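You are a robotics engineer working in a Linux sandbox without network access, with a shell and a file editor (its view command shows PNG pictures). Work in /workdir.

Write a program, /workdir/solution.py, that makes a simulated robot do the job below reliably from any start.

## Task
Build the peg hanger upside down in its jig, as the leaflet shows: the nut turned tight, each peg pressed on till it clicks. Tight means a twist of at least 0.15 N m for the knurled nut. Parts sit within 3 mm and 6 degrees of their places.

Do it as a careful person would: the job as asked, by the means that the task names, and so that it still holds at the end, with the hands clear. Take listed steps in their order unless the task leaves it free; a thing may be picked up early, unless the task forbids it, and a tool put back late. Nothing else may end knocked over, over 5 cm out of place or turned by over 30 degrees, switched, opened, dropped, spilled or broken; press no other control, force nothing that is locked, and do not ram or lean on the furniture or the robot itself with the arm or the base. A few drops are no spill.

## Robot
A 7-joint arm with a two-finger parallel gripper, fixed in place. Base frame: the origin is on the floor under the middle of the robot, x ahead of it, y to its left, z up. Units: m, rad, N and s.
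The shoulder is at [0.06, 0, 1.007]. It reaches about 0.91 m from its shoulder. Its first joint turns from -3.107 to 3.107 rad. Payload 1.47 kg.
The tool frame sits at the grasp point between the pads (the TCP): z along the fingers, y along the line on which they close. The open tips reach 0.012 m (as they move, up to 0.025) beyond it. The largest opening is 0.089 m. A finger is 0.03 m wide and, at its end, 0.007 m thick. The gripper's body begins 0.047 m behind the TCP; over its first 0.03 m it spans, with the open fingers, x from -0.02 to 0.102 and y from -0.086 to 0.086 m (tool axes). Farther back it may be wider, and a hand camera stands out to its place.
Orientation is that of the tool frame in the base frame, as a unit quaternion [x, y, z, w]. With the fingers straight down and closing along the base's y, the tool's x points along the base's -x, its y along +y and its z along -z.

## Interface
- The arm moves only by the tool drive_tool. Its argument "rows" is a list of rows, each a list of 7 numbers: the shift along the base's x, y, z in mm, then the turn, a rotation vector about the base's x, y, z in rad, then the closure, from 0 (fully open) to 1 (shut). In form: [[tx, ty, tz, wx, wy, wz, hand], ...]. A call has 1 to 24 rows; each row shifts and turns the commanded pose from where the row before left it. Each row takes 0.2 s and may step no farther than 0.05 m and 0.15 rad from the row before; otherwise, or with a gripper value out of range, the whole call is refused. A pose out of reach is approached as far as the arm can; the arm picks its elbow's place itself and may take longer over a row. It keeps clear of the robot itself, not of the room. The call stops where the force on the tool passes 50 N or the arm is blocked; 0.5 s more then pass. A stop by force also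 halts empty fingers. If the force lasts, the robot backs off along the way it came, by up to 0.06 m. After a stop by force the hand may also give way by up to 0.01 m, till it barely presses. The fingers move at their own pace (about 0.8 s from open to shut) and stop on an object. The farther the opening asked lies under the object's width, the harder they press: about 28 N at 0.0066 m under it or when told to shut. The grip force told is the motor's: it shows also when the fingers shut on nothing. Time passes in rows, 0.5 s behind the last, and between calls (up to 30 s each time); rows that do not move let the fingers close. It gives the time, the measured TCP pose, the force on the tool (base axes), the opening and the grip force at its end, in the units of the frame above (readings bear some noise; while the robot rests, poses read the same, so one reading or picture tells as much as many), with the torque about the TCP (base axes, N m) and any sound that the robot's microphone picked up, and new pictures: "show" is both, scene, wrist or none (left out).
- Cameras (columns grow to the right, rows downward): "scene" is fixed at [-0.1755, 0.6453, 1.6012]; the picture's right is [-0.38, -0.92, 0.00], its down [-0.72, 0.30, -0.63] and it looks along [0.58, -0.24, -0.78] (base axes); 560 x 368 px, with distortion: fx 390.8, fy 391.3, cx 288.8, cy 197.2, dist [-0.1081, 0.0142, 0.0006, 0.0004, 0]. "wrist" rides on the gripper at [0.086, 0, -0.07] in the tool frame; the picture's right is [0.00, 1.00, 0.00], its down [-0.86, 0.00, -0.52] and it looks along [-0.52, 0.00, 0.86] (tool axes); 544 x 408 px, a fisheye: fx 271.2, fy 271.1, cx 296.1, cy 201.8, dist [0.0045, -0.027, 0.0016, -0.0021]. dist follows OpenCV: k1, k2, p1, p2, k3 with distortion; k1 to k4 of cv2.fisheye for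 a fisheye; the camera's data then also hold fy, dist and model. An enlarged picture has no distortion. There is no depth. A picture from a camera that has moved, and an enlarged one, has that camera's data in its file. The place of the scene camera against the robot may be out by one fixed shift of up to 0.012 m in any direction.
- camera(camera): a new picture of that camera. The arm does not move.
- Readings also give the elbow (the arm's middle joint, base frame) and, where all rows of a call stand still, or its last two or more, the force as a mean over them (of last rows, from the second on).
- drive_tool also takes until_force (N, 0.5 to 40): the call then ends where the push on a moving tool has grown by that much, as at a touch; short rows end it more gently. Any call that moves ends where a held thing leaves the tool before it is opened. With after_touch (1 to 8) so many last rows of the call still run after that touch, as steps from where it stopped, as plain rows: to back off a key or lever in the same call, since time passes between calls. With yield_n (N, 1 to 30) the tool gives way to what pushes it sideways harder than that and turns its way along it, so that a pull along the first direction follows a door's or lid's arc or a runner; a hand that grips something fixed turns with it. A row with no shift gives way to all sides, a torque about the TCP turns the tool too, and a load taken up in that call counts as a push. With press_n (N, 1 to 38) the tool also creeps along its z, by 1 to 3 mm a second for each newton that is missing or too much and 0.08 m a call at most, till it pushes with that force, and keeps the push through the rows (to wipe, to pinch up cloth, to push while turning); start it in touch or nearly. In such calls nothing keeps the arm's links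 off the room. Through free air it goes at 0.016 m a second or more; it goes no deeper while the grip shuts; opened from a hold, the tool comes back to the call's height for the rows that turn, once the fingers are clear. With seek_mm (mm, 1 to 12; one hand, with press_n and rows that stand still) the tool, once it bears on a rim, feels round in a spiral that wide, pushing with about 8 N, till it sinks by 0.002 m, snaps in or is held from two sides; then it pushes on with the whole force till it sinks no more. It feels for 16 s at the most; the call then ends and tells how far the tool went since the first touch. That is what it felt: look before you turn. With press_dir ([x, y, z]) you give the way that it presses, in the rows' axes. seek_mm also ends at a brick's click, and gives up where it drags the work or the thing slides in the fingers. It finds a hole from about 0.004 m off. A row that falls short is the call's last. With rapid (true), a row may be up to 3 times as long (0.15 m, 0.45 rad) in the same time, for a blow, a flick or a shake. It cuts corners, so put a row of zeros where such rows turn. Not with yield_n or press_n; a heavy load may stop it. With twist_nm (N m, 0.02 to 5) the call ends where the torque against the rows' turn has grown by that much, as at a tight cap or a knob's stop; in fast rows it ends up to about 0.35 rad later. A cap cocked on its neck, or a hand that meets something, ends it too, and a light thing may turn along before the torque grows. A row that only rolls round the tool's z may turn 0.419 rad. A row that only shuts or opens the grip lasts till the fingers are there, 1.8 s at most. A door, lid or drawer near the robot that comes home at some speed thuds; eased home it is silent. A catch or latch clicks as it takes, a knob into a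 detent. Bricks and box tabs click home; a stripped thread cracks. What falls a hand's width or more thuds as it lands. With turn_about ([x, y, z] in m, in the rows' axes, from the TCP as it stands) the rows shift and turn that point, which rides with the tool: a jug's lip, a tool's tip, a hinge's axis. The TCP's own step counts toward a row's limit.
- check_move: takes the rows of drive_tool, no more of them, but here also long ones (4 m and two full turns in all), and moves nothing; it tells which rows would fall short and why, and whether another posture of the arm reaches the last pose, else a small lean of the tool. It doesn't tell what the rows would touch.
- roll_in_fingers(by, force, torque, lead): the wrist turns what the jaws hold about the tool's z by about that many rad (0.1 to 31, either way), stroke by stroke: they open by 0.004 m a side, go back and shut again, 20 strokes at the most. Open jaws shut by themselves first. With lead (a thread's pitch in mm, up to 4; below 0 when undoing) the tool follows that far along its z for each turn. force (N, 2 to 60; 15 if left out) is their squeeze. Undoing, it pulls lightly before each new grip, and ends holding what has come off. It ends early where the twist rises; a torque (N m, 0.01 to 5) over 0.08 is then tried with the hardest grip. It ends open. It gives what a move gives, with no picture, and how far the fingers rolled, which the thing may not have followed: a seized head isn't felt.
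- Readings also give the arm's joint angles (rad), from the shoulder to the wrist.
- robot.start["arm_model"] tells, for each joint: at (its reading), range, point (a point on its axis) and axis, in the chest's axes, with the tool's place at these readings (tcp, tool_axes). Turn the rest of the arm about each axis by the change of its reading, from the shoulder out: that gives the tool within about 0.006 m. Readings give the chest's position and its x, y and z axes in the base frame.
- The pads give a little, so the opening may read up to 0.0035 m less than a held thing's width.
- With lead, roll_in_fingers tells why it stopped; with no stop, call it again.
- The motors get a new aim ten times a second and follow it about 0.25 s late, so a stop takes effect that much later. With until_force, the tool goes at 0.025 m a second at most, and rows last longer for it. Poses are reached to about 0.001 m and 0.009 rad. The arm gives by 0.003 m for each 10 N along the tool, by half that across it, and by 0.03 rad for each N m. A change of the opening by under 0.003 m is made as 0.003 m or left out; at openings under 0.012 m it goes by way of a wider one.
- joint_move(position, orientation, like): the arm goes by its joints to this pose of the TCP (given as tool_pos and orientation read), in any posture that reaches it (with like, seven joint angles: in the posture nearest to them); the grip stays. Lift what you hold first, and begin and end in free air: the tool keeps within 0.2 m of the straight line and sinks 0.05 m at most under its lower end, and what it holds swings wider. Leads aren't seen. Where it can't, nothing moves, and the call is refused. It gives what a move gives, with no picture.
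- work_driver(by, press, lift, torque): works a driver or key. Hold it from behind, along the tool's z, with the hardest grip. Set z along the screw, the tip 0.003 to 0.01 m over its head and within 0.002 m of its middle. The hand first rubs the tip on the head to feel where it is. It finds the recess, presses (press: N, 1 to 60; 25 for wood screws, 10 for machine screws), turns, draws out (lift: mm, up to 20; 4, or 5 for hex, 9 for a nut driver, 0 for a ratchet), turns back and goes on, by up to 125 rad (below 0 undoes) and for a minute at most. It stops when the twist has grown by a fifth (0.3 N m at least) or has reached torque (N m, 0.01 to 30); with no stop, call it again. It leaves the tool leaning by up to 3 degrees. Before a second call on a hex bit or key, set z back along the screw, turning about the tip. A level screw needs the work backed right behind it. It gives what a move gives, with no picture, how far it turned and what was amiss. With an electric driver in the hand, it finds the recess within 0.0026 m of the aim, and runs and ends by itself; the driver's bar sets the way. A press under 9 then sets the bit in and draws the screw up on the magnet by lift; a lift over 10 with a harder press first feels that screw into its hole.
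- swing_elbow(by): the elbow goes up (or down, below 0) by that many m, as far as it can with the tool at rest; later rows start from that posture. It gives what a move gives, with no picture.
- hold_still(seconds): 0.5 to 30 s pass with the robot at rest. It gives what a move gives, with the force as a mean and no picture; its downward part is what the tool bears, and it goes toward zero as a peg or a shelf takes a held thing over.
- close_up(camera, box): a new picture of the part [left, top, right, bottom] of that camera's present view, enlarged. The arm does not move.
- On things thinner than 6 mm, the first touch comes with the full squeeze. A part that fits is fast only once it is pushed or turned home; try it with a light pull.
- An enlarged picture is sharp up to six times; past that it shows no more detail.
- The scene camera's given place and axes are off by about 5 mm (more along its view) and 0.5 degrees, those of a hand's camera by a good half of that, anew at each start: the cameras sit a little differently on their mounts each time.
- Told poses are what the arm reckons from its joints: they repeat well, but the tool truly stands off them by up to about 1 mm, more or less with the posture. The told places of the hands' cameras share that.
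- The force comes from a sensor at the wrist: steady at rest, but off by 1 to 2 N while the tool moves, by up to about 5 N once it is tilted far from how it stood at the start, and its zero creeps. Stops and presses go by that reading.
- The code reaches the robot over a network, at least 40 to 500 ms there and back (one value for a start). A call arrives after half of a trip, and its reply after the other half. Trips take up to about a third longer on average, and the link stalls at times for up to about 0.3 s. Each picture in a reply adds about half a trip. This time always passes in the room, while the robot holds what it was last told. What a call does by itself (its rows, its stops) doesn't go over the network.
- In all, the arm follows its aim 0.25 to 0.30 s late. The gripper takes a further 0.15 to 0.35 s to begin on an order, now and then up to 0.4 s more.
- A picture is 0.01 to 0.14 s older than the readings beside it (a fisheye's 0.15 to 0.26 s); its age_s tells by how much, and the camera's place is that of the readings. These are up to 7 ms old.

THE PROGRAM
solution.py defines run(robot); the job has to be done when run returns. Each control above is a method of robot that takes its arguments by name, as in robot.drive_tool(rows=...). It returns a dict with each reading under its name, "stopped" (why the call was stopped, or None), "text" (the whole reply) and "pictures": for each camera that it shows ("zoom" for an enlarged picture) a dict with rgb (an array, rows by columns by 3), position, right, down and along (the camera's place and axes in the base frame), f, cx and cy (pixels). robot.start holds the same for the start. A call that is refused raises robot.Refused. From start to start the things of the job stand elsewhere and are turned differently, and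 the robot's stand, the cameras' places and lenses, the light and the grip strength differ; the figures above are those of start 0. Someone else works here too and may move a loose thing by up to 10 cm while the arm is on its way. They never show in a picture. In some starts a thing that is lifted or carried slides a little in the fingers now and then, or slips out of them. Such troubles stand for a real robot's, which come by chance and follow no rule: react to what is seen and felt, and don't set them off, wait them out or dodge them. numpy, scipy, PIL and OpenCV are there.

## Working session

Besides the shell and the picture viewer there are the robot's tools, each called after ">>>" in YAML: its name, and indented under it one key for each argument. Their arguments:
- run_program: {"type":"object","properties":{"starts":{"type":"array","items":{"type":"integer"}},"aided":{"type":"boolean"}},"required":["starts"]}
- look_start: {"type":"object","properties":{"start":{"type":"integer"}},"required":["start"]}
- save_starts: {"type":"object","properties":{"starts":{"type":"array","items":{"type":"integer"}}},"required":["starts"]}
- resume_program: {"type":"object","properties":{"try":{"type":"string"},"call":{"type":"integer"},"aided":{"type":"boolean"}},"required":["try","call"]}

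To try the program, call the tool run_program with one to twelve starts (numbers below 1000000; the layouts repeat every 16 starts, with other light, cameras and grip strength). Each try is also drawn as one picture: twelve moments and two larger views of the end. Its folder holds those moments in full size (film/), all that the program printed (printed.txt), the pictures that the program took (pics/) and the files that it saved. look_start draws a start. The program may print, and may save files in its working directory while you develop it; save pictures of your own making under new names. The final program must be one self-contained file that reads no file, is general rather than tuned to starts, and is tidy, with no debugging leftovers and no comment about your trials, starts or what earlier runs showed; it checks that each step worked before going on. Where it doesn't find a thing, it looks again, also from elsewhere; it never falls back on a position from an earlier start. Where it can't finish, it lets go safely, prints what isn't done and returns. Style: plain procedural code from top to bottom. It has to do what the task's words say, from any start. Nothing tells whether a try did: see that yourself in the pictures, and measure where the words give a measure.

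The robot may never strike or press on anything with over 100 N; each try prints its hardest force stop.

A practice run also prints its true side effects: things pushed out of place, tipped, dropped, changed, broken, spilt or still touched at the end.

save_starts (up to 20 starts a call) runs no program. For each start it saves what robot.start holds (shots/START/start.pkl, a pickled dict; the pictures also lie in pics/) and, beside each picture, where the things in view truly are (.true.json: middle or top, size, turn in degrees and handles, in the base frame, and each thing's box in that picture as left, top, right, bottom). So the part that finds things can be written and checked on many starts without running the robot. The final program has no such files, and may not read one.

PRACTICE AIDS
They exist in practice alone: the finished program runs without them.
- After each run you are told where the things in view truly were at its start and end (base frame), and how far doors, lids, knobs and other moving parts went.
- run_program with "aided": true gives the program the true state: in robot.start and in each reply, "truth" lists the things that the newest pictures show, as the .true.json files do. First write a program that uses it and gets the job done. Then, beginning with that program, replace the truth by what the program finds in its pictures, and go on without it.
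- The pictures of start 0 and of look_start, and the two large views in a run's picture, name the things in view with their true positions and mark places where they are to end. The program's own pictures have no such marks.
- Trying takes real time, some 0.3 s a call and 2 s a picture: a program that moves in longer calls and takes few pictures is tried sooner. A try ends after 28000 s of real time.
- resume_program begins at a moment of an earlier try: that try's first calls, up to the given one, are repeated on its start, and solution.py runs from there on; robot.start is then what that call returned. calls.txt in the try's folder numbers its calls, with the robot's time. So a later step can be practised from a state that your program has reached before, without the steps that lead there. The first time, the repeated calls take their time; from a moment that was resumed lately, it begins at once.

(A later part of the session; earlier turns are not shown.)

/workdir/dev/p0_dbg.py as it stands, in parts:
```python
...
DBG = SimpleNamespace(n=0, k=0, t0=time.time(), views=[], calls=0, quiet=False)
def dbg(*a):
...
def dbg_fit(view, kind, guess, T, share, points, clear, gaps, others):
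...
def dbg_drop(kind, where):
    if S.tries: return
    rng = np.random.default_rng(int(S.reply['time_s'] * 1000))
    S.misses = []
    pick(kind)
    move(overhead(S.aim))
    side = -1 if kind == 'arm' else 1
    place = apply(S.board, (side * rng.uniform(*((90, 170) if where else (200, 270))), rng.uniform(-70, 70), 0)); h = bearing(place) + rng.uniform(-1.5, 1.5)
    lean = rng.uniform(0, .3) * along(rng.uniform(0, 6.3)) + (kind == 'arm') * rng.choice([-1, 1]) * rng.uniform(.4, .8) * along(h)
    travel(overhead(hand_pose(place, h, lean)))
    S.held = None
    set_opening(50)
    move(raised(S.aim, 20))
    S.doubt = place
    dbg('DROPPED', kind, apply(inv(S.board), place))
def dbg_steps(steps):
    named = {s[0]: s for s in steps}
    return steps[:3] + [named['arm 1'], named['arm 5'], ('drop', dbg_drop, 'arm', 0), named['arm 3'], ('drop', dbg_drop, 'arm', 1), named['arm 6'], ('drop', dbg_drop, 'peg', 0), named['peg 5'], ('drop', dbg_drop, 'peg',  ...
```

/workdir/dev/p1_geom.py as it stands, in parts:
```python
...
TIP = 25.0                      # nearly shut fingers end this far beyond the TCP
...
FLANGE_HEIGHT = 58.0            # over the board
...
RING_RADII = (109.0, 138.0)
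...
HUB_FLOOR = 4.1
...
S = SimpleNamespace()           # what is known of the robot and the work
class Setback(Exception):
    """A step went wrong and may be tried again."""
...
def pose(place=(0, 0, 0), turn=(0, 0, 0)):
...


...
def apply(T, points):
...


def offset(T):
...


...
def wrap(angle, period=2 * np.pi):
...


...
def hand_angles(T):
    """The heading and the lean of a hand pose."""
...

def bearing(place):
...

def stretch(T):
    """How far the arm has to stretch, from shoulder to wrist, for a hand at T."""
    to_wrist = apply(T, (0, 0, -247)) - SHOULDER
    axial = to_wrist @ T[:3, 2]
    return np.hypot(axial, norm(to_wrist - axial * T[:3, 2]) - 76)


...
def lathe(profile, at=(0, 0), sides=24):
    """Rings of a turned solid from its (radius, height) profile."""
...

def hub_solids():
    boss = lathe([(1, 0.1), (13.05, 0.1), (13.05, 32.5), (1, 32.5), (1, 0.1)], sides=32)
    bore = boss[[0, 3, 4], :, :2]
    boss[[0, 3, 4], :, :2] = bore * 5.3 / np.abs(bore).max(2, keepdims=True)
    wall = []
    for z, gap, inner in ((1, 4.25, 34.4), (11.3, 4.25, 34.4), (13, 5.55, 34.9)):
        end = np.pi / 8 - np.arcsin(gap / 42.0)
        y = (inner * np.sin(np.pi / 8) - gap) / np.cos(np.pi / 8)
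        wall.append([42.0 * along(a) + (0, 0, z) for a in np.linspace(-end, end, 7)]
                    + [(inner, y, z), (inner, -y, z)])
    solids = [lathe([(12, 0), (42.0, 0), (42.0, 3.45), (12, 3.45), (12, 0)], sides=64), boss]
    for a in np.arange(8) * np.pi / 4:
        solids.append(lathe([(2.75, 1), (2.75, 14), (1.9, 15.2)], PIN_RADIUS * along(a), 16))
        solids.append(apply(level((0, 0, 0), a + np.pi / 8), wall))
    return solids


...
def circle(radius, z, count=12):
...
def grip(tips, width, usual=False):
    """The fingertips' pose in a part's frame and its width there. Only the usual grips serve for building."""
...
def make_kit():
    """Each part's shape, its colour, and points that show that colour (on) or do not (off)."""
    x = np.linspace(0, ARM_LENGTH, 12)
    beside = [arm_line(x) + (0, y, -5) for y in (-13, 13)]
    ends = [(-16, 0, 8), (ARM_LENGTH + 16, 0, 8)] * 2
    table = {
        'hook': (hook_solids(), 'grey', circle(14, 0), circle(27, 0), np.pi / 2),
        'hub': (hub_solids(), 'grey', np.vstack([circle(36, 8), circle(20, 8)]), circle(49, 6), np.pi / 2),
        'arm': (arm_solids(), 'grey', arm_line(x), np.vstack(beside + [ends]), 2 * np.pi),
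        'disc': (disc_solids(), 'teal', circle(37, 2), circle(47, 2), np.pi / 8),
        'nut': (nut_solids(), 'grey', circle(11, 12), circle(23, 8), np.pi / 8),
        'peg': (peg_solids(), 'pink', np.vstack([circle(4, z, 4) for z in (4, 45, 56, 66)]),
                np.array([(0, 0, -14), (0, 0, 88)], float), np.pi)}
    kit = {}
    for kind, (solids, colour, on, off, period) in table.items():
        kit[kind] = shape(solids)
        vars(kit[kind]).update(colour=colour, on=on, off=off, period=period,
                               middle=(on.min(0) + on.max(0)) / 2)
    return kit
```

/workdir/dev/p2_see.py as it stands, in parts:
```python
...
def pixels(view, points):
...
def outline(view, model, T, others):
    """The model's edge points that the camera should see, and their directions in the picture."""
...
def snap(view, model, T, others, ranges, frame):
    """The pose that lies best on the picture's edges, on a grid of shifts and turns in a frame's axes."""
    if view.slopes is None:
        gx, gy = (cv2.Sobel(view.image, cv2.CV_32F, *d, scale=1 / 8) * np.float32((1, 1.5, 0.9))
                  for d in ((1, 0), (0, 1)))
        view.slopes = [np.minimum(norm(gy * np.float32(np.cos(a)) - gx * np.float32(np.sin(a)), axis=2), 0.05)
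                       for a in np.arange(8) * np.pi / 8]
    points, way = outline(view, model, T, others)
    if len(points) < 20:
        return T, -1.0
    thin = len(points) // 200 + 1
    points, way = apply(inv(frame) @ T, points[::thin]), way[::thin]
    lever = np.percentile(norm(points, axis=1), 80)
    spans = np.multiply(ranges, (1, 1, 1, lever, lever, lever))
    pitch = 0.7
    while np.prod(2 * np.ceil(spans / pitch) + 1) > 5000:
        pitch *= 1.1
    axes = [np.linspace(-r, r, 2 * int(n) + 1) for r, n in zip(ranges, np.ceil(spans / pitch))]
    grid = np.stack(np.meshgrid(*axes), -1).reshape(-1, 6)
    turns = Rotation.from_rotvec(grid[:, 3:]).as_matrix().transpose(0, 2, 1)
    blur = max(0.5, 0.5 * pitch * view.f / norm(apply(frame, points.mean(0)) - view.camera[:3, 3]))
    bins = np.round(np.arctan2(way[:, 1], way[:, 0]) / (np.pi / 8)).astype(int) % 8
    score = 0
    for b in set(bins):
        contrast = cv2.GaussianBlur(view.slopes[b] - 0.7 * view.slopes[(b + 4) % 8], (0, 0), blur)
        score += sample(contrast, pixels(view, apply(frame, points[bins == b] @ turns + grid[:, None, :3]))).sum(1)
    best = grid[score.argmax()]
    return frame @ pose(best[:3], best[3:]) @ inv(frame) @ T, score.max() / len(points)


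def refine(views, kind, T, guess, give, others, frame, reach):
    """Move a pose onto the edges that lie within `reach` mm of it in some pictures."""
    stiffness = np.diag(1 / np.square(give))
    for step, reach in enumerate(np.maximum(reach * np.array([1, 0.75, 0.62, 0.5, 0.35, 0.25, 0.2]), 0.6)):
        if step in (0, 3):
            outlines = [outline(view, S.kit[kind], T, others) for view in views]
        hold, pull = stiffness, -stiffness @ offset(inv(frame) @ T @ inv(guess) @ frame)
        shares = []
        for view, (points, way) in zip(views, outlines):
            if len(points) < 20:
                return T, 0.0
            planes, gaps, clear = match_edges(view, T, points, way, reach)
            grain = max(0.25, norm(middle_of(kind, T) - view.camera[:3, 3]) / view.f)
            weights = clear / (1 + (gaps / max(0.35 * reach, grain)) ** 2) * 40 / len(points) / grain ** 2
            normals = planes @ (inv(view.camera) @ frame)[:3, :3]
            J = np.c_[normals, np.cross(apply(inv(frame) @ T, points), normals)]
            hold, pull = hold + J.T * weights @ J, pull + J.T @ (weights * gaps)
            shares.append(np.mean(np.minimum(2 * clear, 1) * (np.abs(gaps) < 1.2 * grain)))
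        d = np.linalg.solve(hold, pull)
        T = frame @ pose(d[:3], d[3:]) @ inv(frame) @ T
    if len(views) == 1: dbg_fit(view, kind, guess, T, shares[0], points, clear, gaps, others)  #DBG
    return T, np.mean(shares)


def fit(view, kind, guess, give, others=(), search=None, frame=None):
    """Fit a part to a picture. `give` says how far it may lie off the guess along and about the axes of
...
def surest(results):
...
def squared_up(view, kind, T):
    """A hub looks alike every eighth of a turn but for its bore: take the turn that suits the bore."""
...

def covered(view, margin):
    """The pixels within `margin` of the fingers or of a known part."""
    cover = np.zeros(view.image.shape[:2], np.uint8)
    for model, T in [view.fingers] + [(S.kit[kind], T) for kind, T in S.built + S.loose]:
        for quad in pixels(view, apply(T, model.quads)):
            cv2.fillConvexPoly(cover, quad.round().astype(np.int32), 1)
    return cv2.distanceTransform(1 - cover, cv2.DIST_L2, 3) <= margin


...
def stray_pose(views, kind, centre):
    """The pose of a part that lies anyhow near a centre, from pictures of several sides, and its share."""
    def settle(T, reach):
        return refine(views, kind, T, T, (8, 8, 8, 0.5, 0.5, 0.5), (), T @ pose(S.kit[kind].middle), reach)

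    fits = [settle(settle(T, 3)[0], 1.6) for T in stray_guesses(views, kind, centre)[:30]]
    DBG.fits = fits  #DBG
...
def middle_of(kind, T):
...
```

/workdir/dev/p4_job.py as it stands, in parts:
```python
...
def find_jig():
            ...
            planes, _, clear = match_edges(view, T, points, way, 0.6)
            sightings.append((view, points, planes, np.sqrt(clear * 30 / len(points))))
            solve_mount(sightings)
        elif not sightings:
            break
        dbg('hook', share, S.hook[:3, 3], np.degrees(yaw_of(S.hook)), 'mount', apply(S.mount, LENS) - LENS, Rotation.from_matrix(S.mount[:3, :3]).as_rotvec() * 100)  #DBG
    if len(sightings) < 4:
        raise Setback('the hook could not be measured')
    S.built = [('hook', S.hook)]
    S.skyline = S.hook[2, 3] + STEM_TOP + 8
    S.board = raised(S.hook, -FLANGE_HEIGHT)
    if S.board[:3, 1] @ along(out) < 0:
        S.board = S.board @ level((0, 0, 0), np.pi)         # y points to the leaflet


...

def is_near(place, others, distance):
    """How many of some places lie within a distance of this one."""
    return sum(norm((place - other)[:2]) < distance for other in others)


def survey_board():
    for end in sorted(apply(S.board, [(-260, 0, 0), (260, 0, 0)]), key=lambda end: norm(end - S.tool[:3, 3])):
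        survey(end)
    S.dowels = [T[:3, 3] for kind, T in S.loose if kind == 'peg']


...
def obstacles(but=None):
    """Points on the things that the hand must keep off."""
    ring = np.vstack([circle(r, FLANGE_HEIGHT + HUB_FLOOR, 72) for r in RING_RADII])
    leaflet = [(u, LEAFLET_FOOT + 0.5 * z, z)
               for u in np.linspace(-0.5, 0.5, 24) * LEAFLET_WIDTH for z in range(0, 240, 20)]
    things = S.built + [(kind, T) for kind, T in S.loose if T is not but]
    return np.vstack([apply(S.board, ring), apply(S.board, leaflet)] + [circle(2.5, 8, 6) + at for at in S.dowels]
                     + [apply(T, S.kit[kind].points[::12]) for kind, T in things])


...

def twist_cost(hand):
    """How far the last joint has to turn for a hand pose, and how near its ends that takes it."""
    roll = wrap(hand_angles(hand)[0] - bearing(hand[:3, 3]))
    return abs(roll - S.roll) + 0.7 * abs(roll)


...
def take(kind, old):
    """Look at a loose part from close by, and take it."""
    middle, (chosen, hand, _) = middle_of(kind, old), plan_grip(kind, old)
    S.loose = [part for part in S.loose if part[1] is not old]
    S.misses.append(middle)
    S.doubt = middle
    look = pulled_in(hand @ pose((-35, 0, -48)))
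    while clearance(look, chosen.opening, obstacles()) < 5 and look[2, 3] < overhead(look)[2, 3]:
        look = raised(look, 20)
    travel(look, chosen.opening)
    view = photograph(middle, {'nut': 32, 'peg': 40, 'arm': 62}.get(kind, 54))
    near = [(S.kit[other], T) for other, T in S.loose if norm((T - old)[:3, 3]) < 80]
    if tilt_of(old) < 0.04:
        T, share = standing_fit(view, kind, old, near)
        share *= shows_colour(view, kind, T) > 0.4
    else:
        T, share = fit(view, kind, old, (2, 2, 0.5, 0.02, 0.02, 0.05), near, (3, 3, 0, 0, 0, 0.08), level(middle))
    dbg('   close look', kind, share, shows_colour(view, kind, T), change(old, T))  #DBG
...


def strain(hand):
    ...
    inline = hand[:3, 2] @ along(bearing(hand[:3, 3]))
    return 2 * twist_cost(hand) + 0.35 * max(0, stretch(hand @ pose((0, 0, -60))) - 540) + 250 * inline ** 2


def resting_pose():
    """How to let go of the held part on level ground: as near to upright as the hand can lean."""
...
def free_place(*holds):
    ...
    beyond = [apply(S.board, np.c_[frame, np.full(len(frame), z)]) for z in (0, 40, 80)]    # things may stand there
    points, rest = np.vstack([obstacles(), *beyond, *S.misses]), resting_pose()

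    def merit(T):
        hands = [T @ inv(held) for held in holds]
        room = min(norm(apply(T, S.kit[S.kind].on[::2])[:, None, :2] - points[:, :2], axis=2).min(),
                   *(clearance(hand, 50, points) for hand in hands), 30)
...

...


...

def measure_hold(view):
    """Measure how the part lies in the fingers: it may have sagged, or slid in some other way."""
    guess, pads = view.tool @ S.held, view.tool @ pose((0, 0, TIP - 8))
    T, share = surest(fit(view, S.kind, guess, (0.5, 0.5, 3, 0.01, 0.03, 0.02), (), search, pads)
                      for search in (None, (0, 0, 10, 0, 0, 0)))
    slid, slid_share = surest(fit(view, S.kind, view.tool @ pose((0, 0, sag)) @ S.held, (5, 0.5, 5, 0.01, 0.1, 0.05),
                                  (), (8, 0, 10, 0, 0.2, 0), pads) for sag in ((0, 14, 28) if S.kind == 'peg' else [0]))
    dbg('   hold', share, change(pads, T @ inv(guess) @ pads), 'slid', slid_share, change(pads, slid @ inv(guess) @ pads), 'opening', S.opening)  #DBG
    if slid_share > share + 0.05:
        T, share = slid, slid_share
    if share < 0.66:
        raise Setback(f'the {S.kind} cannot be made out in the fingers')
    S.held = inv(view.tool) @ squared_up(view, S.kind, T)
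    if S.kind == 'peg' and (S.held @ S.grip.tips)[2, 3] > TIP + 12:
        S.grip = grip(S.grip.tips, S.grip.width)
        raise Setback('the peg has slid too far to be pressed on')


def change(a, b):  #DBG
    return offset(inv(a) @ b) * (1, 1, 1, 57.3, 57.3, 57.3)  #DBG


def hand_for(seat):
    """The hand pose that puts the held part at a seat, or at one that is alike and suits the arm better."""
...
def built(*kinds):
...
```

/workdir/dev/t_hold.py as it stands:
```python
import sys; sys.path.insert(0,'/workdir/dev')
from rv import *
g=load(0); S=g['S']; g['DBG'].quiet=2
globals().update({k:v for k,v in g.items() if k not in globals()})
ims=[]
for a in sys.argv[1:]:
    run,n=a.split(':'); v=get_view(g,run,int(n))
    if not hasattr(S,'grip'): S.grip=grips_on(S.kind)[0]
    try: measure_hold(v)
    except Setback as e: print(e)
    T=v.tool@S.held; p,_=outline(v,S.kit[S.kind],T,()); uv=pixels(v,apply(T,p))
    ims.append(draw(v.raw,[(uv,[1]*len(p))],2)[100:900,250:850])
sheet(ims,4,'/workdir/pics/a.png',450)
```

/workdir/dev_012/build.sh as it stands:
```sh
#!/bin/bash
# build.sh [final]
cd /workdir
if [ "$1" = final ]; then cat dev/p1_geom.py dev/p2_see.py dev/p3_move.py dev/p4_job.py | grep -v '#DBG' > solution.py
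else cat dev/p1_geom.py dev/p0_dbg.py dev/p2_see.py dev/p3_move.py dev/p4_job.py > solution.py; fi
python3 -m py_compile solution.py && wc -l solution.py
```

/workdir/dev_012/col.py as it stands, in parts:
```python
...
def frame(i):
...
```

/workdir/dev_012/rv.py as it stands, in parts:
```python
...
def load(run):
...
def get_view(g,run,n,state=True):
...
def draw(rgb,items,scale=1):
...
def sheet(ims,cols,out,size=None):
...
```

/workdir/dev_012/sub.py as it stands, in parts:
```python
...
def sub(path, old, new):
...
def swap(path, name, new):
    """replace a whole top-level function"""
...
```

View /workdir/pics/a.png

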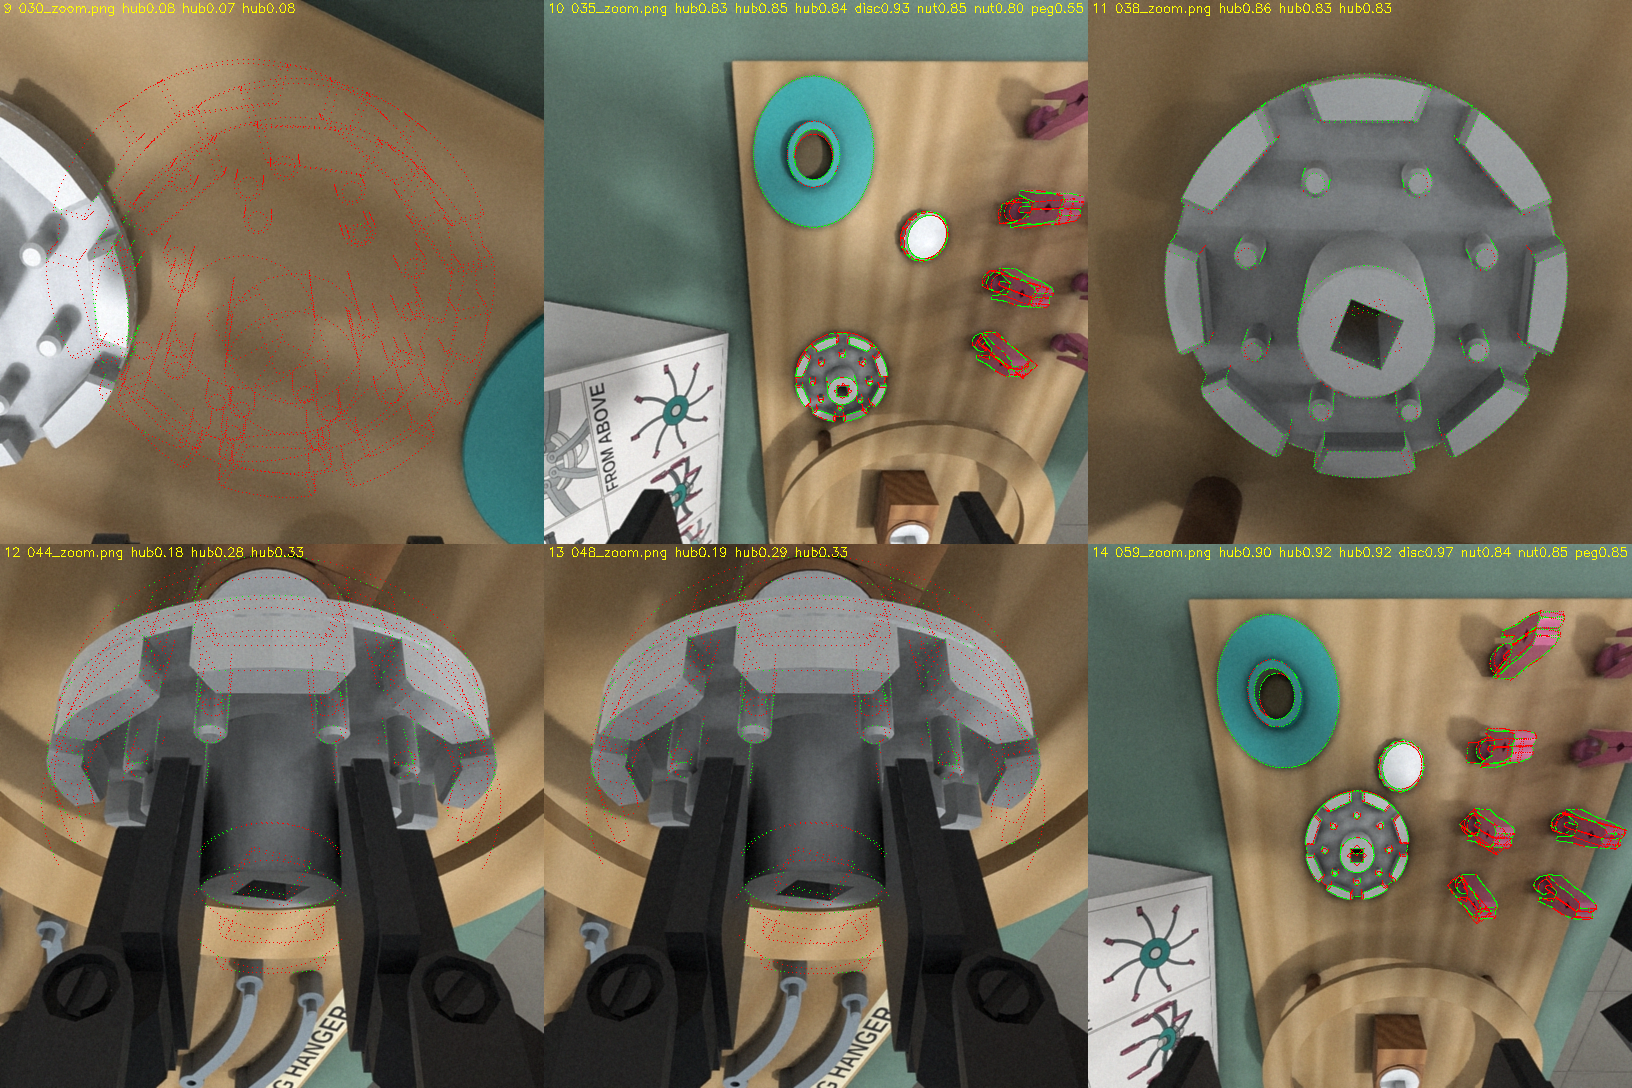

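```bash
cd /workdir && cat > /tmp/e4.py <<'EOF'
import sys; sys.path.insert(0,'/workdir/dev')
from sub import *
sub(p1,"def hub_solids():",'''def ring_solids():
    """The jig's ring, on which the arms' ends rest, in the hook's frame."""
    (inner, outer), top = RING_RADII, HUB_FLOOR
    return [lathe([(inner, top - 6), (outer, top - 6), (outer, top), (inner, top), (inner, top - 6)], sides=48)]


def hub_solids():''')
sub(p1,"""        'hub': (hub_solids(),""","""        'ring': (ring_solids(), 'wood', circle(np.mean(RING_RADII), HUB_FLOOR, 72), circle(150, 0), np.pi / 8),
        'hub': (hub_solids(),""")
sub(p4,"    S.built = [('hook', S.hook)]","    S.built = [('hook', S.hook), ('ring', S.hook)]")
sub(p4,"""    ring = np.vstack([circle(r, FLANGE_HEIGHT + HUB_FLOOR, 72) for r in RING_RADII])
""","")
sub(p4,"[apply(S.board, ring), apply(S.board, leaflet)]","[apply(S.board, leaflet)]")
sub(p2,"""            if len(points) < 20:
                return T, 0.0
            planes""","""            if len(points) < 20:
                continue
            planes""")
sub(p2,"""    if len(views) == 1: dbg_fit(view, kind, guess, T, shares[0], points, clear, gaps, others)  #DBG
    return T, np.mean(shares)""","""    if len(views) == 1 and shares: dbg_fit(view, kind, guess, T, shares[0], points, clear, gaps, others)  #DBG
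    return T, sum(shares) / max(len(shares), min(len(views), 2))""")
sub(p2,"""    def settle(T, reach):
        return refine(views, kind, T, T, (8, 8, 8, 0.5, 0.5, 0.5), (), T @ pose(S.kit[kind].middle), reach)
""","""    def settle(T, reach):
        return refine(views, kind, T, T, (8, 8, 8, 0.5, 0.5, 0.5), others, T @ pose(S.kit[kind].middle), reach)

    others = things_near(centre, 110)""")
sub(p2,"def covered(view, margin):",'''def things_near(place, distance):
    """The shapes and poses of the known things that reach to within a distance of a place."""
    return [(S.kit[kind], T) for kind, T in S.built + S.loose if is_near(place, apply(T, S.kit[kind].on), distance)]


def covered(view, margin):''')
s=open(p4).read(); i=s.index('def is_near('); j=s.index('def survey_board(')
near=s[i:j]; open(p4,'w').write(s[:i]+s[j:])
sub(p1,"def stretch(T):",near+"def stretch(T):")
sub(p4,"    near = [(S.kit[other], T) for other, T in S.loose if norm((T - old)[:3, 3]) < 80]\n","    near = things_near(middle, 75)\n")
swap(p4,'twist_cost','''
def roll_for(hand):
    return wrap(hand_angles(hand)[0] - bearing(hand[:3, 3]))


def twist_cost(hand):
    """How far the last joint has to turn for a hand pose, and how near its ends that takes it."""
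    return abs(roll_for(hand) - S.roll) + 0.7 * abs(roll_for(hand))
''')
sub(p4,"""    return 2 * twist_cost(hand) + 0.35 * max(0, stretch(hand @ pose((0, 0, -60))) - 540) + 250 * inline ** 2""",
"""    return (2 * twist_cost(hand) + 60 * max(0, abs(roll_for(hand)) - 2) + 250 * inline ** 2
            + 0.35 * max(0, stretch(hand @ pose((0, 0, -60))) - 540))""")
swap(p4,'measure_hold','''
def measure_hold(view):
    """Measure how the part lies in the fingers: it may have sagged, swung, or slid in some other way."""
    def slid(sag, swing):
        start = pads @ pose(turn=(0, swing, 0)) @ pose((0, 0, sag)) @ inv(pads) @ guess
        return fit(view, S.kind, start, (5, 0.5, 5, 0.01, 0.1, 0.05), (), (8, 0, 10, 0, 0.2, 0), pads)

    guess, pads = view.tool @ S.held, view.tool @ pose((0, 0, TIP - 8))
    T, share = surest(fit(view, S.kind, guess, (0.5, 0.5, 3, 0.01, 0.03, 0.02), (), search, pads)
                      for search in (None, (0, 0, 10, 0, 0, 0)))
    starts = product((0, 14, 28), (0, -0.35, 0.35)) if share < 0.72 else [(0, 0)]
    slid_T, slid_share = surest(slid(*start) for start in starts)
    dbg('   hold', share, change(pads, T @ inv(guess) @ pads), 'slid', slid_share, change(pads, slid_T @ inv(guess) @ pads), 'opening', S.opening)  #DBG
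    if slid_share > share + 0.05:
        T, share = slid_T, slid_share
    if share < 0.66:
        raise Setback(f'the {S.kind} cannot be made out in the fingers')
    slip = offset(inv(pads) @ T @ inv(guess) @ pads)
    S.held = inv(view.tool) @ squared_up(view, S.kind, T)
    if norm(slip[:3]) > 12 or norm(slip[3:]) > 0.25:
        S.grip = grip(S.grip.tips, S.grip.width)
        raise Setback(f'the {S.kind} has slid too far in the fingers')
''')
sub(p4,"norm(apply(T, S.kit[S.kind].on[::2])[:, None, :2] - points[:, :2], axis=2).min(),","norm(apply(T, rim)[:, None, :2] - points[:, :2], axis=2).min(),")
sub(p4,"""    points, rest = np.vstack([obstacles(), *beyond, *S.misses]), resting_pose()
""","""    points, rest = np.vstack([obstacles(), *beyond, *S.misses]), resting_pose()
    rim = S.kit[S.kind].points[::len(S.kit[S.kind].points) // 24]
""")
s=open('/workdir/dev/p0_dbg.py').read()
s=s.replace("rng.uniform(*((90, 170) if where else (200, 270))), rng.uniform(-70, 70), 0))","rng.uniform(*((110, 150) if where else (240, 290))), rng.uniform(*((-70, 70) if where else (-70, -50))), 0))")
i=s.index("    return steps[:3]")
s=s[:i]+"""    return steps[:3] + [named[f'arm {k}'] for k in (1, 5, 3, 7)] + [('drop', dbg_drop, 'arm', 0), named['arm 2'], ('drop', dbg_drop, 'arm', 0), named['arm 6'], ('drop', dbg_drop, 'arm', 1), named['arm 4']]


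"""
open('/workdir/dev/p0_dbg.py','w').write(s)
EOF
python3 /tmp/e4.py; dev/build.sh; python3 dev/t_hold.py 014_start106:12 014_start106:16 013_start104:62 013_start104:64; cp pics/a.png pics/b.png
cat > dev/t_stray.py <<'EOF'
import sys; sys.path.insert(0,'/workdir/dev')
from rv import *
g=load(0); S=g['S']; g['DBG'].quiet=True
globals().update({k:v for k,v in g.items() if k not in globals()})
import re
ims=[]
for arg in sys.argv[1:]:
    run,n=arg.split(':'); n=int(n)
    line=[l for l in open(f'/workdir/runs/{run}/log.txt') if f'|v{n}]' in l and 'STRAY' in l][0]
    kind,spot,old=re.search(r'STRAY (\w+) (\[.*?\]) (\S+)',line).groups(); spot=np.array(eval(spot))
    V=[get_view(g,run,k) for k in (n-2,n-1,n)]
    if not any(k=='ring' for k,_ in S.built): S.built.append(('ring',S.hook))
    t=time.time(); T,share=stray_pose(V,kind,spot)
    if T is None: print(arg,'none'); continue
    print(arg,kind,'was',old,'share',round(share,2),'at',apply(inv(S.board),middle_of(kind,T)).round(1),'up',T[2,:3].round(2),'t',round(time.time()-t,1),'fits',sorted([round(float(f[1]),2) for f in DBG.fits])[::-1][:8])
    for v in V:
        p,_=outline(v,S.kit[kind],T,things_near(spot,110)); uv=pixels(v,apply(T,p))
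        q,_=outline(v,S.kit['ring'],S.hook,()); uq=pixels(v,apply(S.hook,q))
        ims.append(draw(v.raw,[(uv,[1]*len(p)),(uq,[0]*len(q))],1))
sheet(ims,6,'/workdir/pics/a.png',330)
EOF
python3 dev/t_stray.py 014_start100:22 014_start101:27 014_start101:41 014_start101:52 014_start101:60 014_start106:52 014_start106:66 014_start106:69 013_start101:69 014_start106:28
```

```text
1502 solution.py
   hold 0.28 [ 0.1  -0.   -8.77  0.04  0.66 -0.07] slid 0.86 [-1.58  0.09  0.84  0.06 26.85  0.48] opening 25.6
the hub has slid too far in the fingers
   hold 0.89 [ 0.21 -0.16 -0.28  0.26  0.01 -0.  ] slid 0.89 [ 0.23 -0.16 -0.3   0.26  0.01 -0.  ] opening 26.0
   hold 0.56 [-0.1   0.22  3.35 -0.44  0.01  0.53] slid 0.95 [ 1.17  0.41 27.74 -1.48  4.54  1.44] opening 12.1
the peg has slid too far in the fingers
   hold 0.63 [0.15 0.35 5.11 0.15 0.42 0.36] slid 0.83 [ -5.57  -0.36   4.15   0.14 -18.33   0.2 ] opening 12.1
the peg has slid too far in the fingers
014_start100:22 arm was 0.39 share 0.95 at [-172.2  -10.9   11. ] up [-0.01 -1.    0.01] t 3.7 fits [0.95, 0.95, 0.95, 0.95, 0.95, 0.95, 0.95, 0.95]
014_start101:27 arm was 0.61 share 0.6 at [-179.1   -5.9   11.7] up [-0.   -1.   -0.01] t 4.2 fits [0.6, 0.59, 0.57, 0.56, 0.56, 0.47, 0.46, 0.46]
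014_start101:41 arm was 0.59 share 0.58 at [-179.7   -6.    11.1] up [-0.   -1.   -0.03] t 4.1 fits [0.58, 0.58, 0.57, 0.57, 0.56, 0.56, 0.44, 0.41]
014_start101:52 peg was 0.43 share 0.51 at [230.2 -35.1   5.7] up [-0.01  1.   -0.01] t 4.4 fits [0.51, 0.46, 0.41, 0.39, 0.38, 0.38, 0.37, 0.37]
014_start101:60 peg was 0.37 share 0.41 at [162.9 -29.2   6.6] up [ 0.02  1.   -0.02] t 4.1 fits [0.41, 0.4, 0.36, 0.35, 0.33, 0.33, 0.33, 0.32]
014_start106:52 peg was 0.29 share 0.29 at [238.7 -61.8  29.8] up [0.64 0.07 0.77] t 4.1 fits [0.29, 0.29, 0.29, 0.28, 0.28, 0.28, 0.28, 0.28]
014_start106:66 peg was 0.46 share 0.45 at [196.9 -32.    5.6] up [ 0.05  1.   -0.01] t 4.5 fits [0.45, 0.39, 0.38, 0.33, 0.33, 0.33, 0.32, 0.32]
014_start106:69 peg was 0.52 share 0.44 at [243.1 -67.6   8.7] up [ 0.99 -0.   -0.1 ] t 4.0 fits [0.44, 0.33, 0.32, 0.32, 0.3, 0.29, 0.28, 0.28]
013_start101:69 none
014_start106:28 arm was 0.65 share 0.66 at [-225.2   -4.1    1.8] up [ 0.06  0.37 -0.93] t 4.3 fits [0.66, 0.64, 0.52, 0.51, 0.51, 0.49, 0.48, 0.47]
```

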